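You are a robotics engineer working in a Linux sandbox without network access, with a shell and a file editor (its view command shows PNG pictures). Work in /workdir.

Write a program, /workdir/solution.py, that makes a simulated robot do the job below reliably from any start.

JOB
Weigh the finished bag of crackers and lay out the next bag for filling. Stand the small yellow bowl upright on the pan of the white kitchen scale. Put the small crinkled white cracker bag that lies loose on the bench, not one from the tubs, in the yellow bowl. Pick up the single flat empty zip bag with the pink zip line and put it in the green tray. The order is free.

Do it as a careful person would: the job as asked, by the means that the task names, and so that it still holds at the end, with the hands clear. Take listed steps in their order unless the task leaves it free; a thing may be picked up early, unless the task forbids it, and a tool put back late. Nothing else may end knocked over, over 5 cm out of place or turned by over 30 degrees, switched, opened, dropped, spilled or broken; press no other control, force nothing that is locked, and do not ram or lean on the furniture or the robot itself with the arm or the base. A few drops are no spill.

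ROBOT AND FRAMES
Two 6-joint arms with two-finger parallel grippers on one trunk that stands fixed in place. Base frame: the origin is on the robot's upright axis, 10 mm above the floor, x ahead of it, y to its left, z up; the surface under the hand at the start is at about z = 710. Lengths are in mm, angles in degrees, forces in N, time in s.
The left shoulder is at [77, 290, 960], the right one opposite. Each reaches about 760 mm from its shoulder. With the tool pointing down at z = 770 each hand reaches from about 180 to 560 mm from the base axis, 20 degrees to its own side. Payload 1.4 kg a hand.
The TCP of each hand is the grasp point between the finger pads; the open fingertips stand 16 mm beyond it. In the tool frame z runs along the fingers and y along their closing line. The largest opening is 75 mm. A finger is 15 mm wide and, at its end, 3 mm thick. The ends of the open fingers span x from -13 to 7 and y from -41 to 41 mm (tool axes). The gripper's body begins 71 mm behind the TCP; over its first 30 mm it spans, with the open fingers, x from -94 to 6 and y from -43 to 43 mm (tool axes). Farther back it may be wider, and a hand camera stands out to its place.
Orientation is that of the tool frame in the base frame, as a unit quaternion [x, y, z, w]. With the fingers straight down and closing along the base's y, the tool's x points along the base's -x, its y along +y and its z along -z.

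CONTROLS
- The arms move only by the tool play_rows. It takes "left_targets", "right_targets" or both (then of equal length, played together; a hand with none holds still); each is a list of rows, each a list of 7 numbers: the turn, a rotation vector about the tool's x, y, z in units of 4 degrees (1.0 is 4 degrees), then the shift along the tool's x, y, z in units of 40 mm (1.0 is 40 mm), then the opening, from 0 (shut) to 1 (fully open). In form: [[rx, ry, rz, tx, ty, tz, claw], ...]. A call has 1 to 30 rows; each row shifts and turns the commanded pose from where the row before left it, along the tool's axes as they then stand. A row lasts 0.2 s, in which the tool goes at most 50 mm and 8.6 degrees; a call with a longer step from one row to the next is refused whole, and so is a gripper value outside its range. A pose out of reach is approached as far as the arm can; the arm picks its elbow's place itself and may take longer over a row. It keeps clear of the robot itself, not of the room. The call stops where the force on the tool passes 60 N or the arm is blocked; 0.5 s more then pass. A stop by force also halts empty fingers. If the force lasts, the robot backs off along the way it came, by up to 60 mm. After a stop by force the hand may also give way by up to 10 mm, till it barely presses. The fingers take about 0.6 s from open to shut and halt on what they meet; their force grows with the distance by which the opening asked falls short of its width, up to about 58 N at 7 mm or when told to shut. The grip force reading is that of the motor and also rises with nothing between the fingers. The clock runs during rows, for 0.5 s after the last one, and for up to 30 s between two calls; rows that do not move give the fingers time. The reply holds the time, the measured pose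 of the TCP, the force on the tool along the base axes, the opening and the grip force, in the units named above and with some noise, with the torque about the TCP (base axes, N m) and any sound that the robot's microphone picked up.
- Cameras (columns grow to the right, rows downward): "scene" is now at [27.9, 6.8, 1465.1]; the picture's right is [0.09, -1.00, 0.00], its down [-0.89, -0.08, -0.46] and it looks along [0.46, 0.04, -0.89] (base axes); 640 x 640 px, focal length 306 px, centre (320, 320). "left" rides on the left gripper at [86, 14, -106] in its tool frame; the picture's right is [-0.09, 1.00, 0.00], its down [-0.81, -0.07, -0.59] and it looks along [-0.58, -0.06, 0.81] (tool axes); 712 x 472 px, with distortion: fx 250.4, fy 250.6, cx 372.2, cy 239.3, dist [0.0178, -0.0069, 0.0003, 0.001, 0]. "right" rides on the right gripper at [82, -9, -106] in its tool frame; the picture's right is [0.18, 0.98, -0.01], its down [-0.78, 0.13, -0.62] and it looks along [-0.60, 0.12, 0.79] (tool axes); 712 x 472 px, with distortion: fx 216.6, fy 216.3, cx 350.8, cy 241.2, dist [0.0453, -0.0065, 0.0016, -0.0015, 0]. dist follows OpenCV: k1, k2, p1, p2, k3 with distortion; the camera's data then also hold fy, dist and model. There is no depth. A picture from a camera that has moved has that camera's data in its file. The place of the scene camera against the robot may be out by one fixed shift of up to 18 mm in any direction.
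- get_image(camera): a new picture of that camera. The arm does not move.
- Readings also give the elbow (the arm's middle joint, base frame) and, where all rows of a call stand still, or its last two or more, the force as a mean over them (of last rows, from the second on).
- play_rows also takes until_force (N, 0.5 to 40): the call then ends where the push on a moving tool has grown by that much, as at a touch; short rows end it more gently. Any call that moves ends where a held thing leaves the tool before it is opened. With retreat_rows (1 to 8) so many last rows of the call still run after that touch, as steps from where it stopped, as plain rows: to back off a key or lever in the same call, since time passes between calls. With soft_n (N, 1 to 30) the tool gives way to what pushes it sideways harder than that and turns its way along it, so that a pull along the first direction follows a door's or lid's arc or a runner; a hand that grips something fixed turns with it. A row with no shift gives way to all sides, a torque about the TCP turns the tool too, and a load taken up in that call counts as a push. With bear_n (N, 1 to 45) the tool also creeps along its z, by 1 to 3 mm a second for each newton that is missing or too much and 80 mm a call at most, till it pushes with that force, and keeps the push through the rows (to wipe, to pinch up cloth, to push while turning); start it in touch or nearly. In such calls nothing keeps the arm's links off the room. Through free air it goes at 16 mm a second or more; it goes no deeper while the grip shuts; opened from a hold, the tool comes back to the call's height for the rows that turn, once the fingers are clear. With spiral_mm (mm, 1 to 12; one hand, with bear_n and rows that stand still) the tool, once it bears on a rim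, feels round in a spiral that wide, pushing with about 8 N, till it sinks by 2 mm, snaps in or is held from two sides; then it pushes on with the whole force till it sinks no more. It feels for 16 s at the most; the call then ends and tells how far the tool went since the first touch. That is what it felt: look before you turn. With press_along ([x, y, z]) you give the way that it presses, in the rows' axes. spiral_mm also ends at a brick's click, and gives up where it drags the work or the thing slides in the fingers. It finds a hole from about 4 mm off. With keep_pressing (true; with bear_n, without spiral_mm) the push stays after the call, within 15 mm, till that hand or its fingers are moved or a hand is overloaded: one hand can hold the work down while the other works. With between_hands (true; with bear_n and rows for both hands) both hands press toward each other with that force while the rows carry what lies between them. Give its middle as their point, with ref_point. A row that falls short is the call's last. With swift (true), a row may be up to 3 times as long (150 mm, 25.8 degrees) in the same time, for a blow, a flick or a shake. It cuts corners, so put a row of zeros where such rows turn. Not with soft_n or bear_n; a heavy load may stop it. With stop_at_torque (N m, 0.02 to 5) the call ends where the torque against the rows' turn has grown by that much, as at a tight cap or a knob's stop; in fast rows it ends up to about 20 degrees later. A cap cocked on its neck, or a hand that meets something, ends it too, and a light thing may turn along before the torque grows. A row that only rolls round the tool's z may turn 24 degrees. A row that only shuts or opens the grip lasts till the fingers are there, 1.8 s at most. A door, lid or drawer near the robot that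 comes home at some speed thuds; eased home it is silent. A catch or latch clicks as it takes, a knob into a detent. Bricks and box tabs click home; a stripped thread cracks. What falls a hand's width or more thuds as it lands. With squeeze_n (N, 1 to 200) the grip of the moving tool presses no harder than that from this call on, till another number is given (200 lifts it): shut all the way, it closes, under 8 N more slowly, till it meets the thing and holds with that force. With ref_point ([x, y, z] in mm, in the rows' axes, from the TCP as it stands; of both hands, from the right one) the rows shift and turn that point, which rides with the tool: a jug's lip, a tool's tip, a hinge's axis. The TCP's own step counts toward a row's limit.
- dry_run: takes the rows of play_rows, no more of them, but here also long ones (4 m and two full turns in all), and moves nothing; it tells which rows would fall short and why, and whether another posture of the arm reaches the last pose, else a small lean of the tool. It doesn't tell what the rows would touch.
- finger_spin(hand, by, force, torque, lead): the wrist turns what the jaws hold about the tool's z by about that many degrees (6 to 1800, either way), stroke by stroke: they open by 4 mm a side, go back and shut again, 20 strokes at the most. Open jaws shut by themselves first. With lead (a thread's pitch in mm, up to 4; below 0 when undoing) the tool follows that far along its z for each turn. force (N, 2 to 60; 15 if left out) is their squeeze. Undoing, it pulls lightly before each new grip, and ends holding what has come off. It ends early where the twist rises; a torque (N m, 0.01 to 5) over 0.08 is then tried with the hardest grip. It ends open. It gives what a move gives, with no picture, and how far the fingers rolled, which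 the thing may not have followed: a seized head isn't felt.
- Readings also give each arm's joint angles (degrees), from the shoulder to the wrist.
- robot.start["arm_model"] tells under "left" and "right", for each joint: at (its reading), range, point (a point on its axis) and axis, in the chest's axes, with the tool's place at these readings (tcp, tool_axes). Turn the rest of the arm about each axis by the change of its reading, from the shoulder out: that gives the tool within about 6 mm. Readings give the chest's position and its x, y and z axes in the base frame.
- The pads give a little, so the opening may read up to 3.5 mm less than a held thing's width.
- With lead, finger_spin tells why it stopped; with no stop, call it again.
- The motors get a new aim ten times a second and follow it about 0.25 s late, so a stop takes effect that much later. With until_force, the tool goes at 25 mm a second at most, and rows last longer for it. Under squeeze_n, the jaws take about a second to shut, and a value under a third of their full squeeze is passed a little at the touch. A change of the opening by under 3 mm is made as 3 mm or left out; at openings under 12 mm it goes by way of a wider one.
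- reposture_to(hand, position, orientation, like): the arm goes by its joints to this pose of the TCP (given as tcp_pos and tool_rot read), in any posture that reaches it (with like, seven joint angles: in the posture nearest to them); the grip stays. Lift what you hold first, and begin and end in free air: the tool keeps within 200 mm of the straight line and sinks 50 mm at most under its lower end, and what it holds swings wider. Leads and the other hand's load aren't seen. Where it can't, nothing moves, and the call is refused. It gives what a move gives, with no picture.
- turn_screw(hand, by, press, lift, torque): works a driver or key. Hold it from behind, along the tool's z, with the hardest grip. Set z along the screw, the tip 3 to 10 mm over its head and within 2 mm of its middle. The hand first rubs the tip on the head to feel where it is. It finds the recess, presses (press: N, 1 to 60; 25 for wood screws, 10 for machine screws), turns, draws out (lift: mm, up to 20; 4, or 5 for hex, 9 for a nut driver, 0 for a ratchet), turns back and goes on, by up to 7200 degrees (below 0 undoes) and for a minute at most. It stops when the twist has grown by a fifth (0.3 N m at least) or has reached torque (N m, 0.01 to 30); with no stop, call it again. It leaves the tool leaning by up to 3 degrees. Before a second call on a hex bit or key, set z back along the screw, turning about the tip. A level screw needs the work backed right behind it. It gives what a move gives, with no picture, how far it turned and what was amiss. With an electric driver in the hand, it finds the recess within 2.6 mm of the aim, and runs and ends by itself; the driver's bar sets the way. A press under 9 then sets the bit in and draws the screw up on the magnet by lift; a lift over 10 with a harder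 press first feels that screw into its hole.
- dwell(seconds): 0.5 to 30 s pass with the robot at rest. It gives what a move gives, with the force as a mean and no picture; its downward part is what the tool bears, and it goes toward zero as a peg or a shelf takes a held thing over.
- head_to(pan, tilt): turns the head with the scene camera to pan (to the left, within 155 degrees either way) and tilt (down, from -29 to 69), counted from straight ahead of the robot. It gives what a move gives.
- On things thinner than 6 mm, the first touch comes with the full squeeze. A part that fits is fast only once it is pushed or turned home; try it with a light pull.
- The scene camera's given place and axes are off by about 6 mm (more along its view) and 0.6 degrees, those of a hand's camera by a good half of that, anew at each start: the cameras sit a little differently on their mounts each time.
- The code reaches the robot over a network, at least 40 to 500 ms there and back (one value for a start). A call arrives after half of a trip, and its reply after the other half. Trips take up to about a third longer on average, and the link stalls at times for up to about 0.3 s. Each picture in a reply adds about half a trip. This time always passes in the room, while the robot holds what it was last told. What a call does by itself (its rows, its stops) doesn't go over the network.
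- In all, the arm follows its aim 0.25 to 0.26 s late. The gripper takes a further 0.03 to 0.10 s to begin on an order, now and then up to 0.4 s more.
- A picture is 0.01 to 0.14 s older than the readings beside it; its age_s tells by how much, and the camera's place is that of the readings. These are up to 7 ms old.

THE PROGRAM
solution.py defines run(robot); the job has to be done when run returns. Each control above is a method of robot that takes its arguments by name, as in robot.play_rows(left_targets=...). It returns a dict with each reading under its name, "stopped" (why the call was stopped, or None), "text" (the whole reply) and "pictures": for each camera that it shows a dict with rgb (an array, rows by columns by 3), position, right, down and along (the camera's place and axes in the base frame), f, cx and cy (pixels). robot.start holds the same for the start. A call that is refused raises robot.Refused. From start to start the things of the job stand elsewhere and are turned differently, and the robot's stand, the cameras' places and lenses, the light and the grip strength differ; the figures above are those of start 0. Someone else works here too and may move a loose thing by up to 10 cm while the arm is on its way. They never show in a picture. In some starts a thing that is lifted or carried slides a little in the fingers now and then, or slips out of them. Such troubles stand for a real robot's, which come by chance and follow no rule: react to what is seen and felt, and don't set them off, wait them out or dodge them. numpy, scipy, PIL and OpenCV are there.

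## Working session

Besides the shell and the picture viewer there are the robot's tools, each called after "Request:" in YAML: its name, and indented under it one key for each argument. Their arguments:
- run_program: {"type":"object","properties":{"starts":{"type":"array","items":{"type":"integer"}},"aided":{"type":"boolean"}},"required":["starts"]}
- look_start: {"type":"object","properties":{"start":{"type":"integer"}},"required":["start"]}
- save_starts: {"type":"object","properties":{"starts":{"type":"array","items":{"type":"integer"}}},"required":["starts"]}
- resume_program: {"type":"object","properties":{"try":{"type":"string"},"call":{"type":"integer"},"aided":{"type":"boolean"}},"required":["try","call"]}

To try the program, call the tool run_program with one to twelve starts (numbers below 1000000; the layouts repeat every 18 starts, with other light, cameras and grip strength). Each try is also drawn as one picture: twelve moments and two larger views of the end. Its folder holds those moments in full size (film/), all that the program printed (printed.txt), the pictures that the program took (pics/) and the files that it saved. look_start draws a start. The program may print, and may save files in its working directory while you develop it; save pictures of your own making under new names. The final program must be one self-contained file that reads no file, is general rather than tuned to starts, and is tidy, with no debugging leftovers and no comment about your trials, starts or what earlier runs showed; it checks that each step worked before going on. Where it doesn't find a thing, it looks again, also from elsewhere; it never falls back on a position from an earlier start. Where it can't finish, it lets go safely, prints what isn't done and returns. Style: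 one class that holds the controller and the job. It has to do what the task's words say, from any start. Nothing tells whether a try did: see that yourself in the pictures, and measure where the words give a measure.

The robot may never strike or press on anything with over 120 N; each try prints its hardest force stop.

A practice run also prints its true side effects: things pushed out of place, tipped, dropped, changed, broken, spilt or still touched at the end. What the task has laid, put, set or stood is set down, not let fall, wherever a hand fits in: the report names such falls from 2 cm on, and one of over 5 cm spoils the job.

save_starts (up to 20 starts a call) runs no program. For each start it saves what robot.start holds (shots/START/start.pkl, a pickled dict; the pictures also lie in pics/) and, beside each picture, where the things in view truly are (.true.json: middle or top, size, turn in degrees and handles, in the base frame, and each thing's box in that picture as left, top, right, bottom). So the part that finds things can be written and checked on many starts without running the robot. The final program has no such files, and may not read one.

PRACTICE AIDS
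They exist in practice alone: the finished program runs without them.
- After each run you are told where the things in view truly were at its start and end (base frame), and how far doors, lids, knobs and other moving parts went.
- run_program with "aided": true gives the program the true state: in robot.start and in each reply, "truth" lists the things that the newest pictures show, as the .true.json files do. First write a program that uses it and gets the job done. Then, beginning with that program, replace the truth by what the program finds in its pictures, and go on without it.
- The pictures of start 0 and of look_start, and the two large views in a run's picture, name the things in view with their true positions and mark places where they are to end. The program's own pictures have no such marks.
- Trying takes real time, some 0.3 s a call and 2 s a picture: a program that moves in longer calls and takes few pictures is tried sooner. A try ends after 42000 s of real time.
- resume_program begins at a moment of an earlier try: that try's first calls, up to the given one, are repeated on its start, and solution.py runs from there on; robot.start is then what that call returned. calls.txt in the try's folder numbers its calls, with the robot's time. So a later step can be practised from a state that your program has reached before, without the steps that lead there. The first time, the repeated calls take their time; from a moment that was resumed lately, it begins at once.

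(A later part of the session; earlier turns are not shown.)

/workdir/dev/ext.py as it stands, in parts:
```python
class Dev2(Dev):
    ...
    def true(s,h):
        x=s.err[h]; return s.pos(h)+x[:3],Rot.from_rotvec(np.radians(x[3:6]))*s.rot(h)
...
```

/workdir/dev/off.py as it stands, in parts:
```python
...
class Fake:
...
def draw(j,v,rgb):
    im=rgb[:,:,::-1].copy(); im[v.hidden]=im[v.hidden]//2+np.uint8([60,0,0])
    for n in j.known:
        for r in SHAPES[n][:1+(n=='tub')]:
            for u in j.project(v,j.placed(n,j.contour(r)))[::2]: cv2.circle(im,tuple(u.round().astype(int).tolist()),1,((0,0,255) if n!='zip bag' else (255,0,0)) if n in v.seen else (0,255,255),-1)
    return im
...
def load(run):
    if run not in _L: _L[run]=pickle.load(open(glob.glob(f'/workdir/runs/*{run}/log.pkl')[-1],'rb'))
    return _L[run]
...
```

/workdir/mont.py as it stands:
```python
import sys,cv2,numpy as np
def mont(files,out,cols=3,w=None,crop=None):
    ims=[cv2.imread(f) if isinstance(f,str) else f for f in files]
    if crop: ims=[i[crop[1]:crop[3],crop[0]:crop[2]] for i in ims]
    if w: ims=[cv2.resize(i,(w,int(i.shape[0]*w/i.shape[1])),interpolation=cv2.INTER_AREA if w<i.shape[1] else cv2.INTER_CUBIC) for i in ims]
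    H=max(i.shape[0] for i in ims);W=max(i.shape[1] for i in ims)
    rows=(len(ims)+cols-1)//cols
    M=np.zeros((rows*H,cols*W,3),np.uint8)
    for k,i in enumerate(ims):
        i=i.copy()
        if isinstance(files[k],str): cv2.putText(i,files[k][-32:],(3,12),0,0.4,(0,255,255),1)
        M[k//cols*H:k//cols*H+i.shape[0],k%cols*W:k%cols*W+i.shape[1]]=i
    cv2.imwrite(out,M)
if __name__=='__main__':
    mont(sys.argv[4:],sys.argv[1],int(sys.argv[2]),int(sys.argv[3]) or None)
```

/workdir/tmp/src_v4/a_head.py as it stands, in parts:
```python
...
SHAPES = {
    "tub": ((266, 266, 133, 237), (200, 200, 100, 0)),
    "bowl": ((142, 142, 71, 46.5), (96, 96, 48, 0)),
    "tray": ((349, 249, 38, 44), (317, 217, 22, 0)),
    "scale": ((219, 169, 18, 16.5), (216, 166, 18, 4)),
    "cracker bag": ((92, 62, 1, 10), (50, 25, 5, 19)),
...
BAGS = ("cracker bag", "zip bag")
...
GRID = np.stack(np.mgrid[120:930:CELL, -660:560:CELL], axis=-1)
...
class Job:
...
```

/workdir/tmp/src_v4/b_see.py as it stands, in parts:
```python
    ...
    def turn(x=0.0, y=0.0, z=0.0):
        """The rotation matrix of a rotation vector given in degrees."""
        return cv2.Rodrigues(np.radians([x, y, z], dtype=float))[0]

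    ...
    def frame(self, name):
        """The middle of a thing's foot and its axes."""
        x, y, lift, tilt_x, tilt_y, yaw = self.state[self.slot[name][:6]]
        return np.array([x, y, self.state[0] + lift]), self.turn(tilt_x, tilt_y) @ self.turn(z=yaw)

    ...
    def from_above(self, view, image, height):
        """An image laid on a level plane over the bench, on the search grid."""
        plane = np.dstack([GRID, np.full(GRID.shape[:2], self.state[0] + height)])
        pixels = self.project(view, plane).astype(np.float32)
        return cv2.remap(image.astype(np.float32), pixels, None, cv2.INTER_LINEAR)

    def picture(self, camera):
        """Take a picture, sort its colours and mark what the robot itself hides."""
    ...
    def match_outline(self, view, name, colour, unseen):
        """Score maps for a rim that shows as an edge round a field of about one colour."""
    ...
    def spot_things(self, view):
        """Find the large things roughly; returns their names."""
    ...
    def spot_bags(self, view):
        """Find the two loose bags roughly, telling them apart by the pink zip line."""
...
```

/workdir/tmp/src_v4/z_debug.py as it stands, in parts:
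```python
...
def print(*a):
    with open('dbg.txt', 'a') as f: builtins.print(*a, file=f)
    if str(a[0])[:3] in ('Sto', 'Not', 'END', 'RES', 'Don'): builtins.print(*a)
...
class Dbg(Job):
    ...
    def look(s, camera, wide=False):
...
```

```bash
cd /workdir && cat > tmp/marg.py <<'E'
exec(open('dev/off.py').read())
import json
F=pickle.load(open('tmp/first.pkl','rb'))
def tru(s):
    T={}
    for c in ('scene','left','right'):
        t=json.load(open(f'/workdir/shots/{s%18}/pics/000_{c}.true.json')); t=t if isinstance(t,list) else t.get('things',t)
        for o in t: T[o['name']]=np.array(o.get('centre',o.get('top'))[:2])
    return {k:T[n] for k,n in (('bowl','small yellow bowl'),('scale','kitchen scale'),('tray','green tray'),('cracker bag','fresh cracker bag'),('zip bag','empty zip bag')) if n in T}
class J(Job):
    def best_place(s,scores,weights):
        b=Job.best_place(scores,weights)
        m=np.max([scores[y]*weights[y] for y in scores],0); far=np.linalg.norm(GRID-b.xy,axis=2)>110
        b.second=(m*far).max()/.75; b.at=GRID[np.unravel_index((m*far).argmax(),m.shape)]; return b
if __name__=='__main__':
  for s,(r,e) in sorted(F.items(),key=lambda k:k[0]%18)[int(sys.argv[1])::2]:
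    rb=Fake([e]); rb.e=e; j=J(rb); j.reading=e['read']; T=tru(s)
    v=j.picture('scene'); v.wide=True; v.before=j.state.copy(); j.spot_things(v); j.spot_bags(v)
    print('%2d'%(s%18),'%4d'%s,' '.join(f"{n[:2]} {b.score*b.weight/.75:.2f}/{b.second:.2f}"+('!!' if n in T and np.linalg.norm(T[n]-b.xy)>50 else '') for n,b in v.spots.items()),[f'{b.score:.2f}:{b.pink:.3f}' for b in v.bags],[n for n in BAGS if n in T and (n not in j.known or np.linalg.norm(j.frame(n)[0][:2]-T[n])>45)])
E
(python3 tmp/marg.py 0 & python3 tmp/marg.py 1; wait) | sort -n
```

```text
 0   18 bo 0.99/0.00 tu 0.58/0.30 sc 0.92/0.43 tr 0.70/0.37 ['0.91:0.034', '0.90:0.004', '0.18:0.004'] []
 0   36 bo 0.90/0.20 tu 0.48/0.29 sc 0.73/0.44 tr 0.64/0.34 ['0.82:0.024', '0.48:0.004', '0.16:0.002'] []
 0  108 bo 0.98/0.06 tu 0.61/0.30 sc 0.88/0.42 tr 0.69/0.40 ['0.88:0.005', '0.87:0.036', '0.18:0.005', '0.13:0.003'] []
 0 2016 bo 0.99/0.00 tu 0.60/0.30 sc 0.93/0.40 tr 0.70/0.38 ['0.91:0.006', '0.89:0.030', '0.18:0.007', '0.14:0.010'] []
 1   19 bo 1.00/0.01 tu 0.57/0.31 sc 0.90/0.41 tr 0.72/0.39 ['0.94:0.007', '0.90:0.036', '0.19:0.003', '0.14:0.004'] []
 1   37 bo 0.96/0.01 tu 0.53/0.33 sc 0.79/0.41 tr 0.72/0.39 ['0.93:0.008', '0.92:0.053', '0.19:0.002', '0.13:0.003'] []
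 1  109 bo 0.99/0.01 tu 0.58/0.35 sc 0.93/0.41 tr 0.70/0.38 ['0.93:0.004', '0.90:0.025', '0.19:0.001', '0.13:0.003'] []
 1 2017 bo 0.98/0.07 tu 0.56/0.32 sc 0.83/0.44 tr 0.72/0.39 ['0.92:0.039', '0.91:0.007', '0.19:0.005', '0.13:0.004'] []
 2   38 bo 0.99/0.00 tu 0.59/0.35 sc 0.91/0.39 tr 0.65/0.47 ['0.71:0.043', '0.80:0.006', '0.65:0.012', '0.18:0.005', '0.12:0.005'] []
 2   56 bo 0.96/0.00 tu 0.55/0.35 sc 0.80/0.46 tr 0.72/0.44 ['0.74:0.046', '0.77:0.004', '0.67:0.018', '0.18:0.001'] []
 2  110 bo 0.99/0.00 tu 0.59/0.34 sc 0.89/0.40 tr 0.72/0.44 ['0.74:0.059', '0.80:0.008', '0.18:0.003', '0.17:0.003'] []
 2 2018 bo 0.95/0.00 tu 0.39/0.35 sc 0.55/0.43 tr 0.68/0.46 ['0.85:0.008', '0.93:0.079', '0.69:0.013', '0.19:0.006', '0.13:0.088'] []
 3   39 bo 0.83/0.07 tu 0.52/0.34 sc 0.77/0.40 tr 0.66/0.45 ['0.83:0.005', '0.80:0.048', '0.20:0.004', '0.15:0.003'] []
 3   57 bo 0.83/0.00 tu 0.54/0.33 sc 0.68/0.40 tr 0.68/0.43 ['0.73:0.018', '0.66:0.013', '0.15:0.009', '0.14:0.007'] []
 3  111 bo 0.82/0.00 tu 0.58/0.32 sc 0.78/0.30 tr 0.71/0.45 ['0.80:0.005', '0.81:0.042', '0.20:0.002', '0.14:0.001'] []
 3 2019 bo 0.83/0.06 tu 0.59/0.29 sc 0.88/0.33 tr 0.71/0.47 ['0.81:0.007', '0.82:0.049', '0.19:0.015', '0.16:0.013', '0.13:0.003'] []
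 3 2037 bo 0.85/0.01 tu 0.44/0.30 sc 0.83/0.31 tr 0.67/0.41 ['0.88:0.007', '0.76:0.048', '0.24:0.007', '0.14:0.004'] []
 4   22 bo 0.96/0.00 tu 0.58/0.34 sc 0.81/0.33 tr 0.65/0.38 ['0.79:0.048', '0.77:0.006', '0.14:0.004'] []
 4   40 bo 0.96/0.00 tu 0.53/0.34 sc 0.69/0.35 tr 0.62/0.39 ['0.86:0.035', '0.81:0.002', '0.50:0.031', '0.14:0.002'] []
 4  112 bo 0.98/0.00 tu 0.54/0.36 sc 0.78/0.35 tr 0.64/0.39 ['0.91:0.005', '0.89:0.040', '0.23:0.012', '0.14:0.002'] []
 4 2020 bo 0.98/0.00 tu 0.52/0.35 sc 0.80/0.31 tr 0.64/0.37 ['0.89:0.033', '0.87:0.003', '0.15:0.002', '0.14:0.002'] []
 5   23 bo 1.00/0.00 tu 0.48/0.23 sc 0.88/0.38 tr 0.70/0.39 ['0.96:0.009', '0.91:0.055', '0.19:0.008', '0.15:0.003'] []
 5   41 bo 0.97/0.00 tu 0.45/0.23 sc 0.75/0.44 tr 0.70/0.42 ['0.95:0.038', '0.92:0.056', '0.19:0.002', '0.15:0.009', '0.12:0.029'] ['cracker bag', 'zip bag']
 5  113 bo 0.92/0.00 tu 0.50/0.24 sc 0.74/0.39 tr 0.65/0.42 ['0.92:0.033', '0.90:0.006', '0.18:0.002'] []
 5 2021 bo 0.93/0.00 tu 0.52/0.24 sc 0.73/0.41 tr 0.70/0.41 ['0.89:0.035', '0.85:0.007', '0.18:0.001'] []
 6   24 bo 0.93/0.13 tu 0.54/0.32 sc 0.81/0.47 tr 0.71/0.46 ['0.92:0.006', '0.87:0.042', '0.69:0.022', '0.21:0.036', '0.18:0.010'] []
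 6   42 bo 0.92/0.06 tu 0.53/0.28 sc 0.95/0.45 tr 0.70/0.49 ['0.94:0.009', '0.87:0.046', '0.63:0.024', '0.18:0.008'] []
 6  114 bo 0.91/0.07 tu 0.54/0.31 sc 0.94/0.41 tr 0.73/0.46 ['0.89:0.004', '0.84:0.041', '0.62:0.021', '0.18:0.002'] []
 6 2022 bo 0.95/0.00 tu 0.52/0.26 sc 0.96/0.43 tr 0.72/0.43 ['0.95:0.007', '0.90:0.056', '0.69:0.018', '0.18:0.003', '0.17:0.006'] []
 7   25 bo 0.92/0.00 tu 0.50/0.34 sc 0.66/0.46 tr 0.68/0.39 ['0.86:0.040', '0.82:0.006', '0.18:0.002'] []
 7   43 bo 0.99/0.00 tu 0.49/0.35 sc 0.87/0.45 tr 0.66/0.39 ['0.88:0.044', '0.88:0.011', '0.19:0.010', '0.12:0.005'] []
 7  115 bo 0.98/0.00 tu 0.52/0.30 sc 0.75/0.51 tr 0.68/0.41 ['0.88:0.037', '0.78:0.000', '0.40:0.020', '0.18:0.001', '0.13:0.012'] []
 7 2023 bo 0.91/0.00 tu 0.48/0.39 sc 0.50/0.49!! tr 0.67/0.37 ['0.76:0.043', '0.53:0.009', '0.12:0.009'] []
 8   26 bo 0.86/0.02 tu 0.62/0.29 sc 0.96/0.48 tr 0.65/0.43 ['0.87:0.005', '0.86:0.027', '0.18:0.004'] []
 8   44 bo 0.98/0.00 tu 0.57/0.31 sc 0.95/0.40 tr 0.67/0.39 ['0.92:0.008', '0.84:0.035', '0.18:0.003', '0.13:0.003'] []
 8  116 bo 1.00/0.00 tu 0.58/0.26 sc 0.82/0.48 tr 0.72/0.39 ['0.89:0.004', '0.87:0.026', '0.33:0.012', '0.19:0.002', '0.14:0.004'] []
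 8 2024 bo 0.99/0.00 tu 0.56/0.28 sc 0.91/0.45 tr 0.69/0.39 ['0.93:0.002', '0.90:0.038', '0.18:0.001', '0.16:0.013'] []
 9   27 bo 1.00/0.00 tu 0.66/0.32 sc 0.91/0.44 tr 0.74/0.43 ['0.87:0.037', '0.83:0.010', '0.65:0.017', '0.18:0.002', '0.12:0.003'] []
 9   45 bo 1.00/0.00 tu 0.63/0.26 sc 0.87/0.42 tr 0.74/0.43 ['0.98:0.006', '0.95:0.041', '0.69:0.031', '0.19:0.002', '0.14:0.001'] []
 9  117 bo 1.00/0.00 tu 0.64/0.30 sc 0.87/0.45 tr 0.69/0.44 ['0.92:0.027', '0.91:0.003', '0.69:0.024', '0.19:0.005'] []
 9 2025 bo 1.00/0.00 tu 0.60/0.32 sc 0.90/0.46 tr 0.71/0.43 ['0.91:0.029', '0.87:0.005', '0.65:0.016', '0.18:0.001'] []
10   28 bo 0.97/0.12 tu 0.56/0.29 sc 0.89/0.44 tr 0.72/0.44 ['0.95:0.028', '0.90:0.007', '0.17:0.003'] []
10   46 bo 0.93/0.00 tu 0.45/0.35 sc 0.56/0.44 tr 0.69/0.43 ['0.93:0.053', '0.90:0.008', '0.67:0.056', '0.16:0.007'] []
10  118 bo 0.91/0.06 tu 0.57/0.33 sc 0.84/0.41 tr 0.71/0.43 ['0.93:0.035', '0.92:0.004', '0.34:0.025', '0.18:0.002', '0.12:0.002'] []
10 2026 bo 0.98/0.09 tu 0.49/0.27 sc 0.88/0.42 tr 0.72/0.44 ['0.96:0.007', '0.95:0.046', '0.30:0.011', '0.18:0.009', '0.14:0.006'] []
11   29 bo 0.95/0.00 tu 0.53/0.34 sc 0.96/0.45 tr 0.70/0.39 ['0.91:0.005', '0.89:0.044', '0.46:0.032', '0.20:0.067', '0.19:0.003'] []
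11   47 bo 0.97/0.00 tu 0.53/0.35 sc 0.92/0.45 tr 0.71/0.39 ['0.90:0.011', '0.87:0.063', '0.18:0.006', '0.13:0.003'] []
11  119 bo 0.98/0.00 tu 0.55/0.33 sc 0.93/0.43 tr 0.70/0.41 ['0.82:0.043', '0.81:0.006', '0.18:0.002', '0.12:0.005'] []
11 2027 bo 0.95/0.06 tu 0.53/0.32 sc 0.90/0.51 tr 0.64/0.38 ['0.88:0.022', '0.82:0.004', '0.19:0.002', '0.15:0.060'] []
12   66 bo 0.93/0.09 tu 0.48/0.29 sc 0.80/0.33 tr 0.67/0.39 ['0.90:0.008', '0.25:0.005', '0.15:0.033', '0.15:0.004'] []
12  120 bo 0.98/0.31 tu 0.59/0.30 sc 0.93/0.42 tr 0.72/0.39 ['0.90:0.014', '0.69:0.036', '0.47:0.054', '0.24:0.004', '0.19:0.042'] []
12 2028 bo 0.96/0.35 tu 0.58/0.33 sc 0.90/0.39 tr 0.67/0.42 ['0.84:0.010', '0.56:0.030', '0.51:0.047', '0.21:0.006', '0.15:0.057'] []
13   31 bo 0.87/0.06 tu 0.51/0.27 sc 0.81/0.45 tr 0.71/0.44 ['0.93:0.006', '0.92:0.040', '0.48:0.028', '0.18:0.037', '0.18:0.006'] []
13  121 bo 0.88/0.06 tu 0.58/0.31 sc 0.92/0.41 tr 0.70/0.42 ['0.91:0.028', '0.87:0.007', '0.40:0.009', '0.19:0.057', '0.17:0.002'] []
13 2029 bo 0.86/0.04 tu 0.53/0.33 sc 0.77/0.42 tr 0.72/0.44 ['0.87:0.018', '0.86:0.005', '0.21:0.003', '0.19:0.050', '0.17:0.001'] []
14   32 bo 0.95/0.02 tu 0.60/0.32 sc 0.82/0.50 tr 0.69/0.43 ['0.88:0.056', '0.74:0.012', '0.65:0.038', '0.20:0.034', '0.14:0.003'] []
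14  122 bo 0.91/0.03 tu 0.49/0.37 sc 0.63/0.46 tr 0.72/0.40 ['0.85:0.038', '0.80:0.006', '0.14:0.003'] []
14 2030 bo 0.94/0.09 tu 0.59/0.33 sc 0.81/0.45 tr 0.73/0.43 ['0.94:0.037', '0.89:0.005', '0.16:0.025', '0.14:0.001'] []
15   33 bo 0.89/0.01 tu 0.63/0.37 sc 0.86/0.39 tr 0.75/0.40 ['0.86:0.023', '0.80:0.008', '0.22:0.002'] []
15  123 bo 0.92/0.02 tu 0.60/0.34 sc 0.91/0.37 tr 0.72/0.39 ['0.88:0.028', '0.82:0.005', '0.25:0.001', '0.12:0.002'] []
15 2031 bo 0.90/0.03 tu 0.57/0.37 sc 0.78/0.40 tr 0.73/0.44 ['0.88:0.004', '0.78:0.021', '0.25:0.003'] []
16   34 bo 0.97/0.00 tu 0.56/0.36 sc 0.94/0.45 tr 0.75/0.48 ['0.88:0.033', '0.85:0.003', '0.18:0.001'] []
16  124 bo 0.96/0.00 tu 0.48/0.36 sc 0.79/0.44 tr 0.72/0.45 ['0.96:0.050', '0.95:0.007', '0.19:0.003', '0.12:0.004'] []
17   35 bo 0.98/0.01 tu 0.60/0.35 sc 0.88/0.46 tr 0.69/0.38 ['0.92:0.006', '0.83:0.022', '0.17:0.002'] []
17  125 bo 0.96/0.07 tu 0.61/0.34 sc 0.87/0.43 tr 0.69/0.40 ['0.94:0.005', '0.80:0.039', '0.18:0.007'] []
```

```bash
cd /workdir && cat > tmp/t.py <<'E'
exec(open('tmp/marg.py').read().split("if __name__")[0])
ims=[]
for s in (2018,46,2023,122,2037,41,36,124,27,2030):
    r,e=F[s]; rb=Fake([e]); rb.e=e; j=J(rb); j.reading=e['read']
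    v=j.picture('scene'); v.wide=True; v.before=j.state.copy()
    base=SHAPES['tub']; o=[]
    for d in (-16,-8,0,8,16,24):
        SHAPES['tub']=((266+d,266+d,133+d/2,237),base[1])
        sc=j.match_outline(v,'tub',~v.green,v.hidden); b=j.best_place(sc,{y:np.full(GRID.shape[:2],.75) for y in sc}); o.append(f'{b.score:.2f}/{b.second:.2f}@{b.at[0]:.0f},{b.at[1]:.0f}')
    SHAPES['tub']=base
    j=J(rb); j.reading=e['read']; v=j.look('scene',True)
    print(s,o,'z',j.state[0].round(),j.state[j.slot['scene']][2].round(),{n[:2]:j.state[j.slot[n][6:]].round().tolist() for n in ('tub','scale','bowl','tray')})
    if s in(41,2018,46):
        ims.append(cv2.resize(draw(j,v,e['pic']['rgb'])[140:380,180:480],None,fx=2,fy=2)); 
        if s==41: ims.append(cv2.resize(e['pic']['rgb'][220:340,240:390,::-1],None,fx=4,fy=4))
cv2.imwrite('tmp/a.png',np.vstack([np.hstack(ims[:2]),np.hstack(ims[2:])]))
E
python3 tmp/t.py
```

```text
2018 ['0.35/0.30@732,30', '0.36/0.32@720,18', '0.39/0.35@768,120', '0.43/0.32@765,114', '0.46/0.28@771,111', '0.46/0.27@804,111'] z 730.0 -7.0 {'tu': [1.0, 1.0], 'sc': [1.0, 1.0], 'bo': [-0.0, 0.0], 'tr': [1.0, 1.0]}
46 ['0.39/0.38@714,204', '0.41/0.36@711,207', '0.45/0.35@702,207', '0.52/0.29@702,210', '0.52/0.29@735,150', '0.53/0.29@741,147'] z 730.0 -7.0 {'tu': [1.0, 1.0], 'sc': [1.0, 1.0], 'bo': [-1.0, -0.0], 'tr': [1.0, 1.0]}
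2023 ['0.38/0.32@771,129', '0.43/0.37@807,96', '0.48/0.39@798,93', '0.53/0.39@798,93', '0.60/0.35@807,90', '0.61/0.32@807,90'] z 726.0 -5.0 {'tu': [1.0, 1.0], 'sc': [-0.0, -0.0], 'bo': [0.0, 0.0], 'tr': [1.0, 1.0]}
122 ['0.50/0.37@696,156', '0.46/0.42@660,42', '0.49/0.37@858,-204', '0.57/0.31@702,147', '0.58/0.30@726,153', '0.63/0.30@843,-183'] z 730.0 -7.0 {'tu': [1.0, 1.0], 'sc': [1.0, 1.0], 'bo': [0.0, 0.0], 'tr': [0.0, 0.0]}
2037 ['0.39/0.28@690,102', '0.36/0.33@726,210', '0.44/0.30@696,237', '0.48/0.27@696,237', '0.45/0.24@738,198', '0.45/0.22@765,-387'] z 723.0 -4.0 {'tu': [1.0, 1.0], 'sc': [1.0, 1.0], 'bo': [-1.0, -1.0], 'tr': [1.0, 1.0]}
41 ['0.39/0.20@774,195', '0.43/0.23@783,198', '0.45/0.23@783,204', '0.47/0.24@771,189', '0.50/0.22@774,192', '0.39/0.20@774,192'] z 724.0 -4.0 {'tu': [1.0, 1.0], 'sc': [0.0, -0.0], 'bo': [-0.0, 0.0], 'tr': [0.0, 0.0]}
36 ['0.35/0.35@708,222', '0.39/0.29@711,219', '0.48/0.29@711,213', '0.57/0.31@741,210', '0.63/0.33@741,213', '0.71/0.30@732,204'] z 728.0 -6.0 {'tu': [1.0, 1.0], 'sc': [0.0, 0.0], 'bo': [0.0, 0.0], 'tr': [1.0, 1.0]}
124 ['0.34/0.32@741,171', '0.41/0.32@777,144', '0.48/0.36@762,138', '0.53/0.34@768,138', '0.54/0.31@774,135', '0.53/0.29@807,135'] z 723.0 -4.0 {'tu': [1.0, 1.0], 'sc': [1.0, 1.0], 'bo': [-0.0, 0.0], 'tr': [1.0, 1.0]}
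27 ['0.47/0.30@741,162', '0.57/0.25@768,201', '0.66/0.32@555,-9', '0.68/0.29@555,-9', '0.58/0.28@573,-12', '0.44/0.29@570,-12'] z 712.0 1.0 {'tu': [1.0, 1.0], 'sc': [0.0, 0.0], 'bo': [-1.0, -0.0], 'tr': [1.0, 1.0]}
2030 ['0.43/0.42@639,60', '0.52/0.40@843,-192', '0.59/0.33@846,-186', '0.56/0.28@849,-180', '0.54/0.28@702,147', '0.42/0.32@831,-168'] z 720.0 -2.0 {'tu': [1.0, 1.0], 'sc': [0.0, 0.0], 'bo': [-0.0, -0.0], 'tr': [1.0, 1.0]}
```

View /workdir/tmp/a.png

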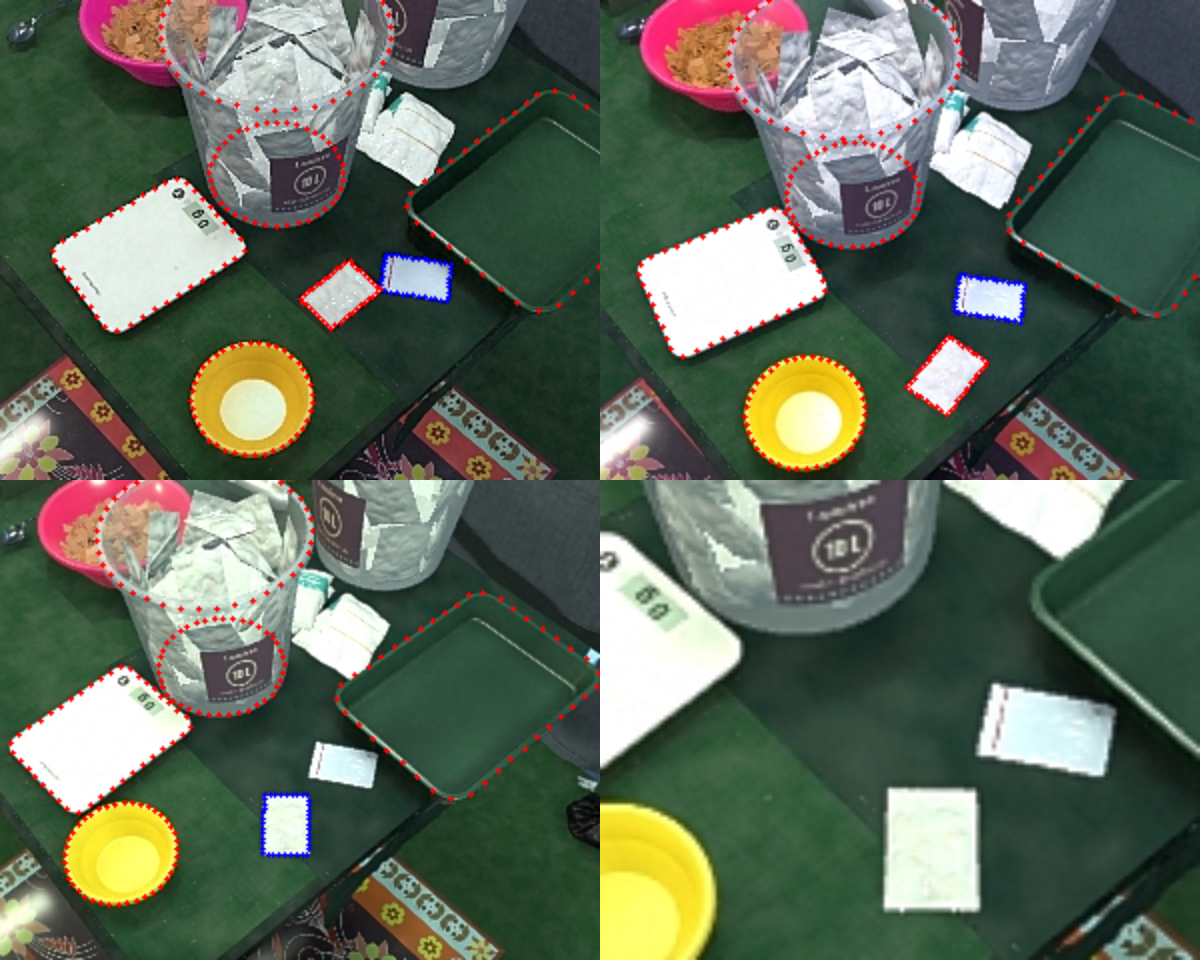

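Request:
save_starts:
  starts: [5004,5005,5006,5007,5008,5009,5010,5011,5012,5013,5014,5015,5016,5017,5018,5019,5020,5021,5022,5023]

```text
shots/5004: start.pkl, pics/000_scene.true.json, pics/000_right.true.json, pics/000_left.true.json
shots/5005: start.pkl, pics/000_scene.true.json, pics/000_right.true.json, pics/000_left.true.json
shots/5006: start.pkl, pics/000_scene.true.json, pics/000_right.true.json, pics/000_left.true.json
shots/5007: start.pkl, pics/000_scene.true.json, pics/000_right.true.json, pics/000_left.true.json
shots/5008: start.pkl, pics/000_scene.true.json, pics/000_right.true.json, pics/000_left.true.json
shots/5009: start.pkl, pics/000_scene.true.json, pics/000_right.true.json, pics/000_left.true.json
shots/5010: start.pkl, pics/000_scene.true.json, pics/000_right.true.json, pics/000_left.true.json
shots/5011: start.pkl, pics/000_scene.true.json, pics/000_right.true.json, pics/000_left.true.json
shots/5012: start.pkl, pics/000_scene.true.json, pics/000_right.true.json, pics/000_left.true.json
shots/5013: start.pkl, pics/000_scene.true.json, pics/000_right.true.json, pics/000_left.true.json
shots/5014: start.pkl, pics/000_scene.true.json, pics/000_right.true.json, pics/000_left.true.json
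shots/5015: start.pkl, pics/000_scene.true.json, pics/000_right.true.json, pics/000_left.true.json
shots/5016: start.pkl, pics/000_scene.true.json, pics/000_right.true.json, pics/000_left.true.json
shots/5017: start.pkl, pics/000_scene.true.json, pics/000_right.true.json, pics/000_left.true.json
shots/5018: start.pkl, pics/000_scene.true.json, pics/000_right.true.json, pics/000_left.true.json
shots/5019: start.pkl, pics/000_scene.true.json, pics/000_right.true.json, pics/000_left.true.json
shots/5020: start.pkl, pics/000_scene.true.json, pics/000_right.true.json, pics/000_left.true.json
shots/5021: start.pkl, pics/000_scene.true.json, pics/000_right.true.json, pics/000_left.true.json
shots/5022: start.pkl, pics/000_scene.true.json, pics/000_right.true.json, pics/000_left.true.json
shots/5023: start.pkl, pics/000_scene.true.json, pics/000_right.true.json, pics/000_left.true.json
```

```bash
cd /workdir && cat > tmp/t.py <<'E'
exec(open('dev/off.py').read())
ims=[]
for s in range(5004,5024):
    S=pickle.load(open(f'shots/{s}/start.pkl','rb'))
    ims.append(S['pictures']['scene']['rgb'][130:400,150:510,::-1])
cv2.imwrite('tmp/a.png',np.vstack([np.hstack(ims[i:i+5]) for i in range(0,20,5)]))
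E
python3 tmp/t.py
```

```text
(no output)
```

View /workdir/tmp/a.png

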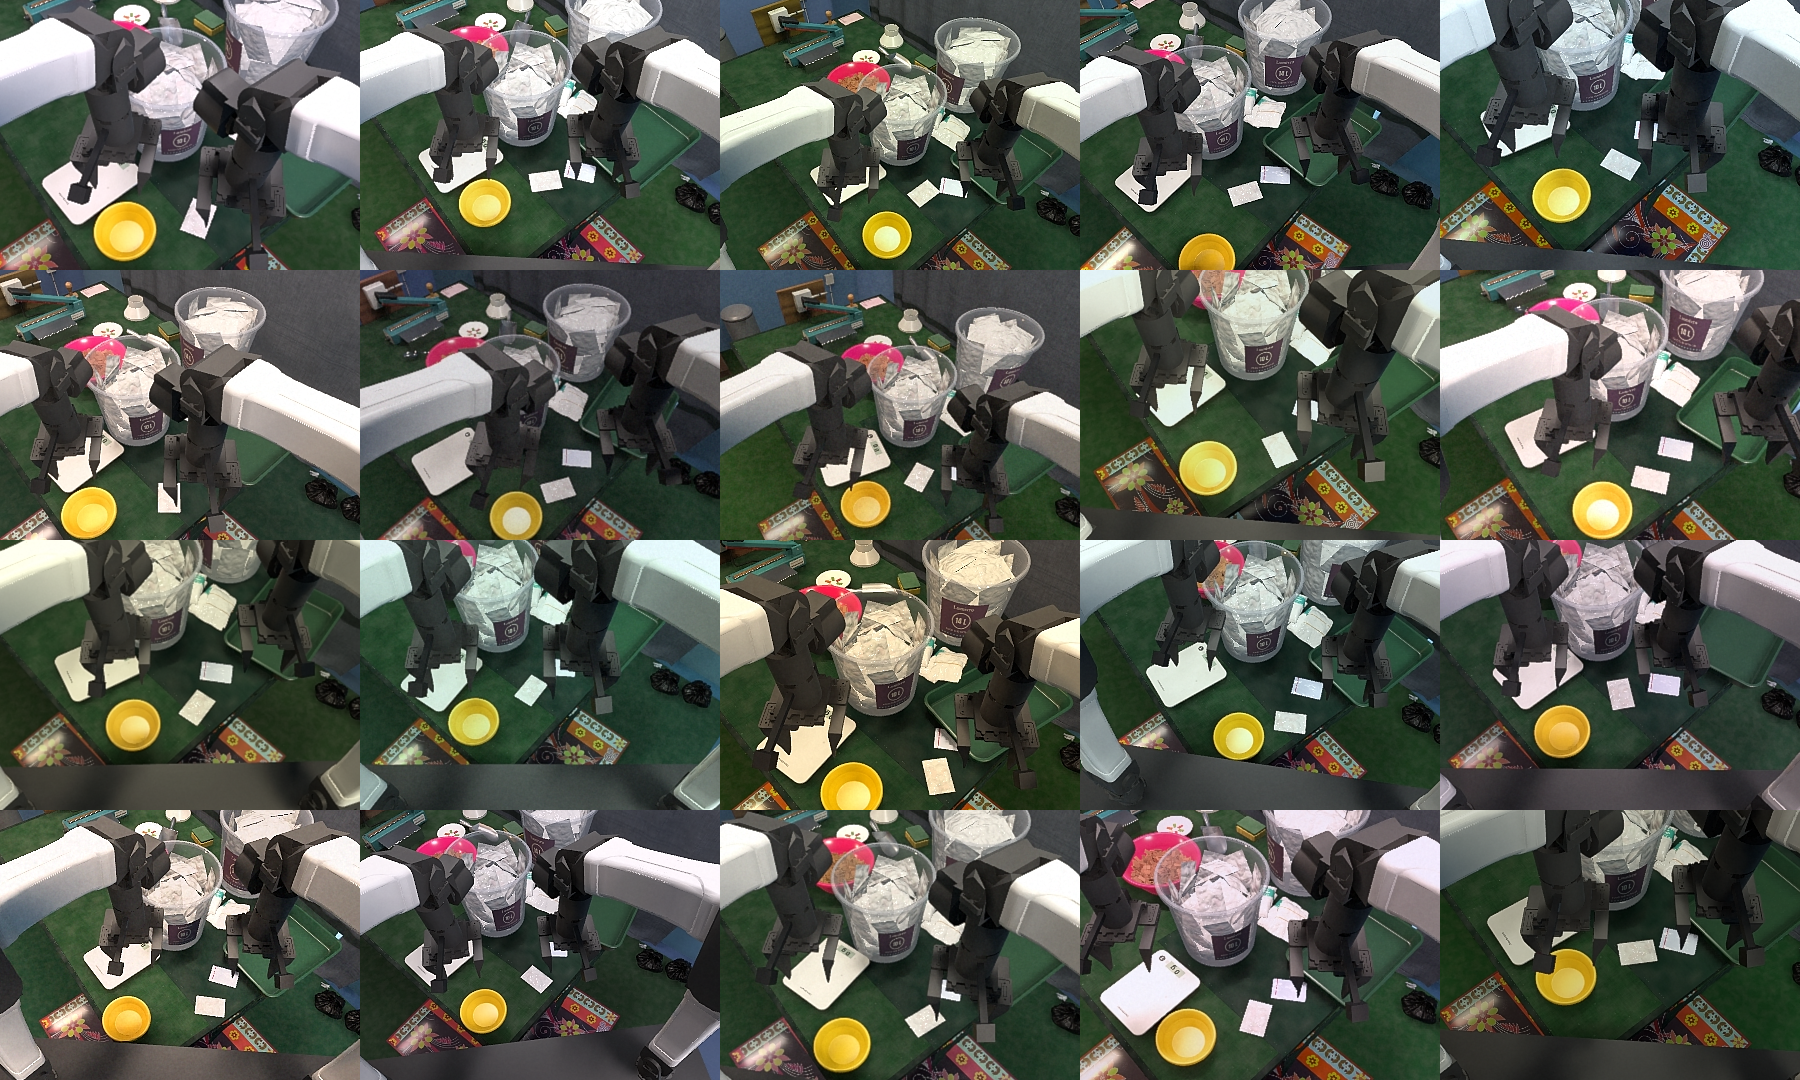

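Request:
save_starts:
  starts: [5024,5025,5026,5027,5028,5029,5030,5031,5032,5033,5034,5035,5036,5037,5038,5039,5040,5041,5042,5043]

```text
shots/5024: start.pkl, pics/000_scene.true.json, pics/000_right.true.json, pics/000_left.true.json
shots/5025: start.pkl, pics/000_scene.true.json, pics/000_right.true.json, pics/000_left.true.json
shots/5026: start.pkl, pics/000_scene.true.json, pics/000_right.true.json, pics/000_left.true.json
shots/5027: start.pkl, pics/000_scene.true.json, pics/000_right.true.json, pics/000_left.true.json
shots/5028: start.pkl, pics/000_scene.true.json, pics/000_right.true.json, pics/000_left.true.json
shots/5029: start.pkl, pics/000_scene.true.json, pics/000_right.true.json, pics/000_left.true.json
shots/5030: start.pkl, pics/000_scene.true.json, pics/000_right.true.json, pics/000_left.true.json
shots/5031: start.pkl, pics/000_scene.true.json, pics/000_right.true.json, pics/000_left.true.json
shots/5032: start.pkl, pics/000_scene.true.json, pics/000_right.true.json, pics/000_left.true.json
shots/5033: start.pkl, pics/000_scene.true.json, pics/000_right.true.json, pics/000_left.true.json
shots/5034: start.pkl, pics/000_scene.true.json, pics/000_right.true.json, pics/000_left.true.json
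shots/5035: start.pkl, pics/000_scene.true.json, pics/000_right.true.json, pics/000_left.true.json
shots/5036: start.pkl, pics/000_scene.true.json, pics/000_right.true.json, pics/000_left.true.json
shots/5037: start.pkl, pics/000_scene.true.json, pics/000_right.true.json, pics/000_left.true.json
shots/5038: start.pkl, pics/000_scene.true.json, pics/000_right.true.json, pics/000_left.true.json
shots/5039: start.pkl, pics/000_scene.true.json, pics/000_right.true.json, pics/000_left.true.json
shots/5040: start.pkl, pics/000_scene.true.json, pics/000_right.true.json, pics/000_left.true.json
shots/5041: start.pkl, pics/000_scene.true.json, pics/000_right.true.json, pics/000_left.true.json
shots/5042: start.pkl, pics/000_scene.true.json, pics/000_right.true.json, pics/000_left.true.json
shots/5043: start.pkl, pics/000_scene.true.json, pics/000_right.true.json, pics/000_left.true.json
```

Request:
save_starts:
  starts: [5044,5045,5046,5047,5048,5049,5050,5051,5052,5053,5054,5055,5056,5057,5058,5059,5060,5061,5062,5063]

```text
shots/5044: start.pkl, pics/000_scene.true.json, pics/000_right.true.json, pics/000_left.true.json
shots/5045: start.pkl, pics/000_scene.true.json, pics/000_right.true.json, pics/000_left.true.json
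shots/5046: start.pkl, pics/000_scene.true.json, pics/000_right.true.json, pics/000_left.true.json
shots/5047: start.pkl, pics/000_scene.true.json, pics/000_right.true.json, pics/000_left.true.json
shots/5048: start.pkl, pics/000_scene.true.json, pics/000_right.true.json, pics/000_left.true.json
shots/5049: start.pkl, pics/000_scene.true.json, pics/000_right.true.json, pics/000_left.true.json
shots/5050: start.pkl, pics/000_scene.true.json, pics/000_right.true.json, pics/000_left.true.json
shots/5051: start.pkl, pics/000_scene.true.json, pics/000_right.true.json, pics/000_left.true.json
shots/5052: start.pkl, pics/000_scene.true.json, pics/000_right.true.json, pics/000_left.true.json
shots/5053: start.pkl, pics/000_scene.true.json, pics/000_right.true.json, pics/000_left.true.json
shots/5054: start.pkl, pics/000_scene.true.json, pics/000_right.true.json, pics/000_left.true.json
shots/5055: start.pkl, pics/000_scene.true.json, pics/000_right.true.json, pics/000_left.true.json
shots/5056: start.pkl, pics/000_scene.true.json, pics/000_right.true.json, pics/000_left.true.json
shots/5057: start.pkl, pics/000_scene.true.json, pics/000_right.true.json, pics/000_left.true.json
shots/5058: start.pkl, pics/000_scene.true.json, pics/000_right.true.json, pics/000_left.true.json
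shots/5059: start.pkl, pics/000_scene.true.json, pics/000_right.true.json, pics/000_left.true.json
shots/5060: start.pkl, pics/000_scene.true.json, pics/000_right.true.json, pics/000_left.true.json
shots/5061: start.pkl, pics/000_scene.true.json, pics/000_right.true.json, pics/000_left.true.json
shots/5062: start.pkl, pics/000_scene.true.json, pics/000_right.true.json, pics/000_left.true.json
shots/5063: start.pkl, pics/000_scene.true.json, pics/000_right.true.json, pics/000_left.true.json
```

Request:
save_starts:
  starts: [5064,5065,5066,5067,5068,5069,5070,5071,5072,5073,5074,5075,5076,5077,5078,5079,5080,5081,5082,5083]

```text
shots/5064: start.pkl, pics/000_scene.true.json, pics/000_right.true.json, pics/000_left.true.json
shots/5065: start.pkl, pics/000_scene.true.json, pics/000_right.true.json, pics/000_left.true.json
shots/5066: start.pkl, pics/000_scene.true.json, pics/000_right.true.json, pics/000_left.true.json
shots/5067: start.pkl, pics/000_scene.true.json, pics/000_right.true.json, pics/000_left.true.json
shots/5068: start.pkl, pics/000_scene.true.json, pics/000_right.true.json, pics/000_left.true.json
shots/5069: start.pkl, pics/000_scene.true.json, pics/000_right.true.json, pics/000_left.true.json
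shots/5070: start.pkl, pics/000_scene.true.json, pics/000_right.true.json, pics/000_left.true.json
shots/5071: start.pkl, pics/000_scene.true.json, pics/000_right.true.json, pics/000_left.true.json
shots/5072: start.pkl, pics/000_scene.true.json, pics/000_right.true.json, pics/000_left.true.json
shots/5073: start.pkl, pics/000_scene.true.json, pics/000_right.true.json, pics/000_left.true.json
shots/5074: start.pkl, pics/000_scene.true.json, pics/000_right.true.json, pics/000_left.true.json
shots/5075: start.pkl, pics/000_scene.true.json, pics/000_right.true.json, pics/000_left.true.json
shots/5076: start.pkl, pics/000_scene.true.json, pics/000_right.true.json, pics/000_left.true.json
shots/5077: start.pkl, pics/000_scene.true.json, pics/000_right.true.json, pics/000_left.true.json
shots/5078: start.pkl, pics/000_scene.true.json, pics/000_right.true.json, pics/000_left.true.json
shots/5079: start.pkl, pics/000_scene.true.json, pics/000_right.true.json, pics/000_left.true.json
shots/5080: start.pkl, pics/000_scene.true.json, pics/000_right.true.json, pics/000_left.true.json
shots/5081: start.pkl, pics/000_scene.true.json, pics/000_right.true.json, pics/000_left.true.json
shots/5082: start.pkl, pics/000_scene.true.json, pics/000_right.true.json, pics/000_left.true.json
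shots/5083: start.pkl, pics/000_scene.true.json, pics/000_right.true.json, pics/000_left.true.json
```

Request:
save_starts:
  starts: [5084,5085,5086,5087,5088,5089,5090,5091,5092,5093,5094,5095,5096,5097,5098,5099,5100,5101,5102,5103]

```text
shots/5084: start.pkl, pics/000_scene.true.json, pics/000_right.true.json, pics/000_left.true.json
shots/5085: start.pkl, pics/000_scene.true.json, pics/000_right.true.json, pics/000_left.true.json
shots/5086: start.pkl, pics/000_scene.true.json, pics/000_right.true.json, pics/000_left.true.json
shots/5087: start.pkl, pics/000_scene.true.json, pics/000_right.true.json, pics/000_left.true.json
shots/5088: start.pkl, pics/000_scene.true.json, pics/000_right.true.json, pics/000_left.true.json
shots/5089: start.pkl, pics/000_scene.true.json, pics/000_right.true.json, pics/000_left.true.json
shots/5090: start.pkl, pics/000_scene.true.json, pics/000_right.true.json, pics/000_left.true.json
shots/5091: start.pkl, pics/000_scene.true.json, pics/000_right.true.json, pics/000_left.true.json
shots/5092: start.pkl, pics/000_scene.true.json, pics/000_right.true.json, pics/000_left.true.json
shots/5093: start.pkl, pics/000_scene.true.json, pics/000_right.true.json, pics/000_left.true.json
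shots/5094: start.pkl, pics/000_scene.true.json, pics/000_right.true.json, pics/000_left.true.json
shots/5095: start.pkl, pics/000_scene.true.json, pics/000_right.true.json, pics/000_left.true.json
shots/5096: start.pkl, pics/000_scene.true.json, pics/000_right.true.json, pics/000_left.true.json
shots/5097: start.pkl, pics/000_scene.true.json, pics/000_right.true.json, pics/000_left.true.json
shots/5098: start.pkl, pics/000_scene.true.json, pics/000_right.true.json, pics/000_left.true.json
shots/5099: start.pkl, pics/000_scene.true.json, pics/000_right.true.json, pics/000_left.true.json
shots/5100: start.pkl, pics/000_scene.true.json, pics/000_right.true.json, pics/000_left.true.json
shots/5101: start.pkl, pics/000_scene.true.json, pics/000_right.true.json, pics/000_left.true.json
shots/5102: start.pkl, pics/000_scene.true.json, pics/000_right.true.json, pics/000_left.true.json
shots/5103: start.pkl, pics/000_scene.true.json, pics/000_right.true.json, pics/000_left.true.json
```

```bash
cd /workdir && cat > tmp/col.py <<'E'
# collect per-bag pixel samples from start pictures (all three cameras) and first looks
exec(open('tmp/marg.py').read().split("if __name__")[0])
import os
items=[]
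for d in sorted(os.listdir('shots'),key=int):
    S=pickle.load(open(f'shots/{d}/start.pkl','rb'))
    for c in ('scene','left','right'): items.append((int(d),c,S['pictures'][c],{k:x for k,x in S.items() if k!='pictures'}))
for s,(r,e) in F.items(): items.append((s,'scene',e['pic'],e['read']))
out=[]
for s,c,pic,read in items:
    e=dict(pic=pic,read=read); rb=Fake([e]); rb.e=e; j=Job(rb); j.reading=read; T=tru(s)
    v=j.picture(c); rgb=cv2.GaussianBlur(np.float32(pic['rgb']),(0,0),.8)
    top=j.from_above(v,rgb,5); hid=j.from_above(v,~v.hidden,5)<.5
    for n in BAGS:
        if n not in T: continue
        near=np.linalg.norm(GRID-T[n],axis=2)<25
        if hid[near].any(): continue
        lv=np.percentile(top.min(2)[near],80)
        k,lab,st,ce=cv2.connectedComponentsWithStats(cv2.morphologyEx(np.uint8(top.min(2)>.55*lv),cv2.MORPH_CLOSE,np.ones((3,3))))
        i=np.bincount(lab[near],minlength=2)[1:].argmax()+1; m=lab==i
        if not 480<m.sum()<880 or hid[cv2.dilate(np.uint8(m),np.ones((3,3)))>0].any(): continue
        cx,cy=ce[i].round().astype(int)
        out.append((s,c,n,top[cy-25:cy+26,cx-25:cx+26].copy(),m[cy-25:cy+26,cx-25:cx+26].copy()))
pickle.dump(out,open('tmp/col.pkl','wb'))
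for c in('scene','left','right'):
  for n in BAGS:
    A=[np.median(t[m],0) for s,cc,nn,t,m in out if (cc,nn)==(c,n)]
    if not A: continue
    A=np.array(A); print(c,n,len(A),'pale',np.sort(A.min(1))[:5],'ratio',(100*np.sort(A.min(1)/A.max(1)))[:5])
E
python3 tmp/col.py
```

```text
scene cracker bag 136 pale [141.5 148.  162.1 163.4 164.3] ratio [73.1 73.2 74.9 76.5 76.7]
scene zip bag 72 pale [126.7 147.4 147.8 150.5 155.7] ratio [78.  81.7 83.2 83.2 85. ]
left cracker bag 65 pale [139.8 160.9 167.4 173.9 174.7] ratio [79.4 80.7 82.2 83.2 84. ]
left zip bag 28 pale [170.5 177.9 179.6 180.  186.4] ratio [80.1 82.3 85.5 85.7 86.1]
right cracker bag 66 pale [177.2 177.2 179.7 182.1 182.7] ratio [76.9 81.9 82.1 82.1 82.5]
right zip bag 87 pale [178.9 182.8 184.  184.5 185.3] ratio [82.5 85.2 85.3 85.9 85.9]
```

```bash
cd /workdir && cat > tmp/t.py <<'E'
exec(open('dev/off.py').read())
out=pickle.load(open('tmp/col.pkl','rb'))
P=np.stack(np.mgrid[-25:26,-25:26],-1)*3.
def line(cells,*fs):
    best=0
    for yaw in range(0,180,10):
        a=cells@Job.turn(z=yaw)[:2,0]
        for sh in(0,.5):
            l=((a-a.min())/5+sh).astype(int)
            m=np.min([np.bincount(l,f-np.median(f)) for f in fs],0)/np.bincount(l).clip(20)
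            best=max(best,m.max())
    return best
def V(t,m):
    r,g,b=np.moveaxis(t,2,0); br=t.max(2); pink=((r+b)/2-g)/(br+1); rg=(r-g)/(br+1)
    e=cv2.erode(np.uint8(m),np.ones((3,3)))>0; dark=-np.log(g+15)
    return dict(cur=line(P[m],pink[m]),ero=line(P[e],pink[e]),dark=line(P[m],pink[m],dark[m]),erodark=line(P[e],pink[e],dark[e]),rg=line(P[e],rg[e]),rgdark=line(P[e],rg[e],dark[e]))
R=[(s,c,n,V(t,m)) for s,c,n,t,m in out]
for k in R[0][3]:
    for cam in(('scene',),('left','right')):
        a=sorted((round(1000*v[k]),s) for s,c,n,v in R if c in cam and n=='cracker bag')[-5:]; b=sorted((round(1000*v[k]),s) for s,c,n,v in R if c in cam and n=='zip bag')[:5]
        print(k,cam[0],a,'|',b)
for r in('034_start2023','034_start2030'):
    for c in('scene','right'):
        print(r,c,[int(np.percentile(e['pic']['rgb'][110:428,80:560].min(2) if c=='scene' else e['pic']['rgb'].min(2),99)) for e in load(r) if e['cam']==c][:16])
E
python3 tmp/t.py
```

```text
cur scene [(11, 2028), (11, 5073), (12, 32), (13, 120), (36, 41)] | [(15, 2029), (19, 15), (19, 57), (21, 35), (21, 109)]
cur left [(14, 5051), (16, 5028), (16, 5088), (22, 5), (22, 5070)] | [(25, 5045), (34, 5099), (43, 5051), (47, 5047), (54, 5015)]
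ero scene [(12, 5066), (13, 32), (14, 57), (16, 120), (37, 41)] | [(17, 57), (19, 15), (19, 2029), (22, 2031), (23, 33)]
ero left [(15, 5051), (16, 5028), (17, 5088), (24, 5), (24, 5070)] | [(27, 5045), (39, 5099), (43, 5051), (49, 5047), (56, 5015)]
dark scene [(11, 2028), (11, 5073), (12, 32), (13, 120), (36, 41)] | [(15, 2029), (19, 15), (19, 57), (21, 35), (21, 109)]
dark left [(13, 5028), (14, 5051), (16, 5088), (22, 5), (22, 5070)] | [(25, 5045), (34, 5099), (43, 5051), (47, 5047), (54, 5015)]
erodark scene [(12, 5066), (13, 32), (14, 57), (16, 120), (37, 41)] | [(11, 44), (14, 2027), (17, 57), (17, 2016), (18, 2029)]
erodark left [(10, 5075), (12, 5064), (14, 5052), (17, 5088), (24, 5070)] | [(27, 5045), (39, 5099), (43, 5051), (49, 5047), (56, 5015)]
rg scene [(19, 121), (19, 124), (24, 57), (27, 41), (41, 120)] | [(31, 5028), (39, 15), (45, 33), (51, 57), (54, 35)]
rg left [(23, 5091), (24, 5067), (25, 5064), (35, 5052), (41, 5070)] | [(27, 5045), (45, 5099), (60, 5077), (67, 5047), (71, 5057)]
rgdark scene [(19, 121), (19, 124), (24, 57), (26, 41), (41, 120)] | [(20, 2029), (24, 36), (26, 44), (26, 2016), (27, 2027)]
rgdark left [(23, 5035), (23, 5091), (25, 5064), (35, 5052), (41, 5070)] | [(27, 5045), (45, 5099), (60, 5077), (67, 5047), (71, 5057)]
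034_start2023 scene [251, 250, 249, 249, 248, 250, 250, 248, 251, 251, 251, 251, 251, 251, 251, 251]
034_start2023 right [247, 255, 245, 255, 244, 237, 255, 255, 255, 255, 251, 243, 226, 245, 237, 254]
034_start2030 scene [251, 251, 251, 249, 251, 251, 246, 239, 241, 241, 241, 241, 241, 241, 241, 241]
034_start2030 right [230, 255, 237, 220, 240, 213, 206, 138, 171, 218, 209, 196, 213, 224, 223, 197]
```

```bash
cd /workdir && cat > tmp/t.py <<'E'
exec(open('dev/off.py').read())
out=pickle.load(open('tmp/col.pkl','rb'))
ims=[]
for want in (41,120,57,2029,15,32,5028,44):
  for n0 in BAGS:
    x=[(t,m) for s,c,n,t,m in out if s==want and c=='scene' and n==n0]
    if not x: ims.append(np.zeros((408,204,3),np.uint8)); continue
    t,m=x[0]; r,g,b=np.moveaxis(t,2,0); br=t.max(2); pink=((r+b)/2-g)/(br+1)
    p=np.uint8((128+(pink-np.median(pink[m]))*2500).clip(0,255))*m
    im=cv2.resize(np.vstack([np.uint8(t[:,:,::-1]),np.dstack([p]*3)]),None,fx=4,fy=4,interpolation=0)
    cv2.putText(im,f'{want} {n0[:3]}',(2,15),0,.6,(0,255,255),1); ims.append(im)
    print(want,n0,np.median(t[m],0))
cv2.imwrite('tmp/a.png',np.vstack([np.hstack(ims[:8]),np.hstack(ims[8:])]))
D={}
for s,c,n,t,m in out:
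    r,g,b=t[m].T; D.setdefault((s,c),{})[n]=np.median((b-r)/t[m].max(1))
for cam in(('scene',),('left','right')):
    d=sorted((round(1000*(x['zip bag']-x['cracker bag'])),k[0]) for k,x in D.items() if len(x)==2 and k[1] in cam); print(len(d),d[:12],d[len(d)//2],d[-1])
E
python3 tmp/t.py
```

```text
41 cracker bag [237.9 252.  232.3]
41 zip bag [218.1 242.2 243.9]
120 cracker bag [246.3 239.5 234.7]
120 zip bag [155.4 152.1 147.8]
57 cracker bag [251.2 235.1 233. ]
57 zip bag [224.8 211.  230. ]
2029 cracker bag [220.3 208.2 216. ]
2029 zip bag [193.7 193.7 221. ]
15 cracker bag [222.9 189.7 177. ]
15 zip bag [216.8 190.3 199. ]
32 cracker bag [253.2 248.  253. ]
32 zip bag [252.3 244.  253.1]
5028 cracker bag [254.2 254.2 251.9]
5028 zip bag [251.5 253.1 253.3]
44 cracker bag [199.3 192.5 178.8]
44 zip bag [164.1 168.  173.6]
72 [(-5, 120), (2, 32), (4, 5028), (27, 2028), (52, 40), (52, 115), (60, 46), (65, 2022), (65, 5013), (66, 2023), (67, 2020), (68, 2031)] (125, 41) (164, 37)
64 [(0, 5066), (1, 5032), (3, 5022), (7, 13), (9, 5100), (12, 5037), (13, 5019), (20, 5019), (30, 5037), (43, 5092), (48, 5033), (52, 5012)] (104, 5069) (158, 5045)
```

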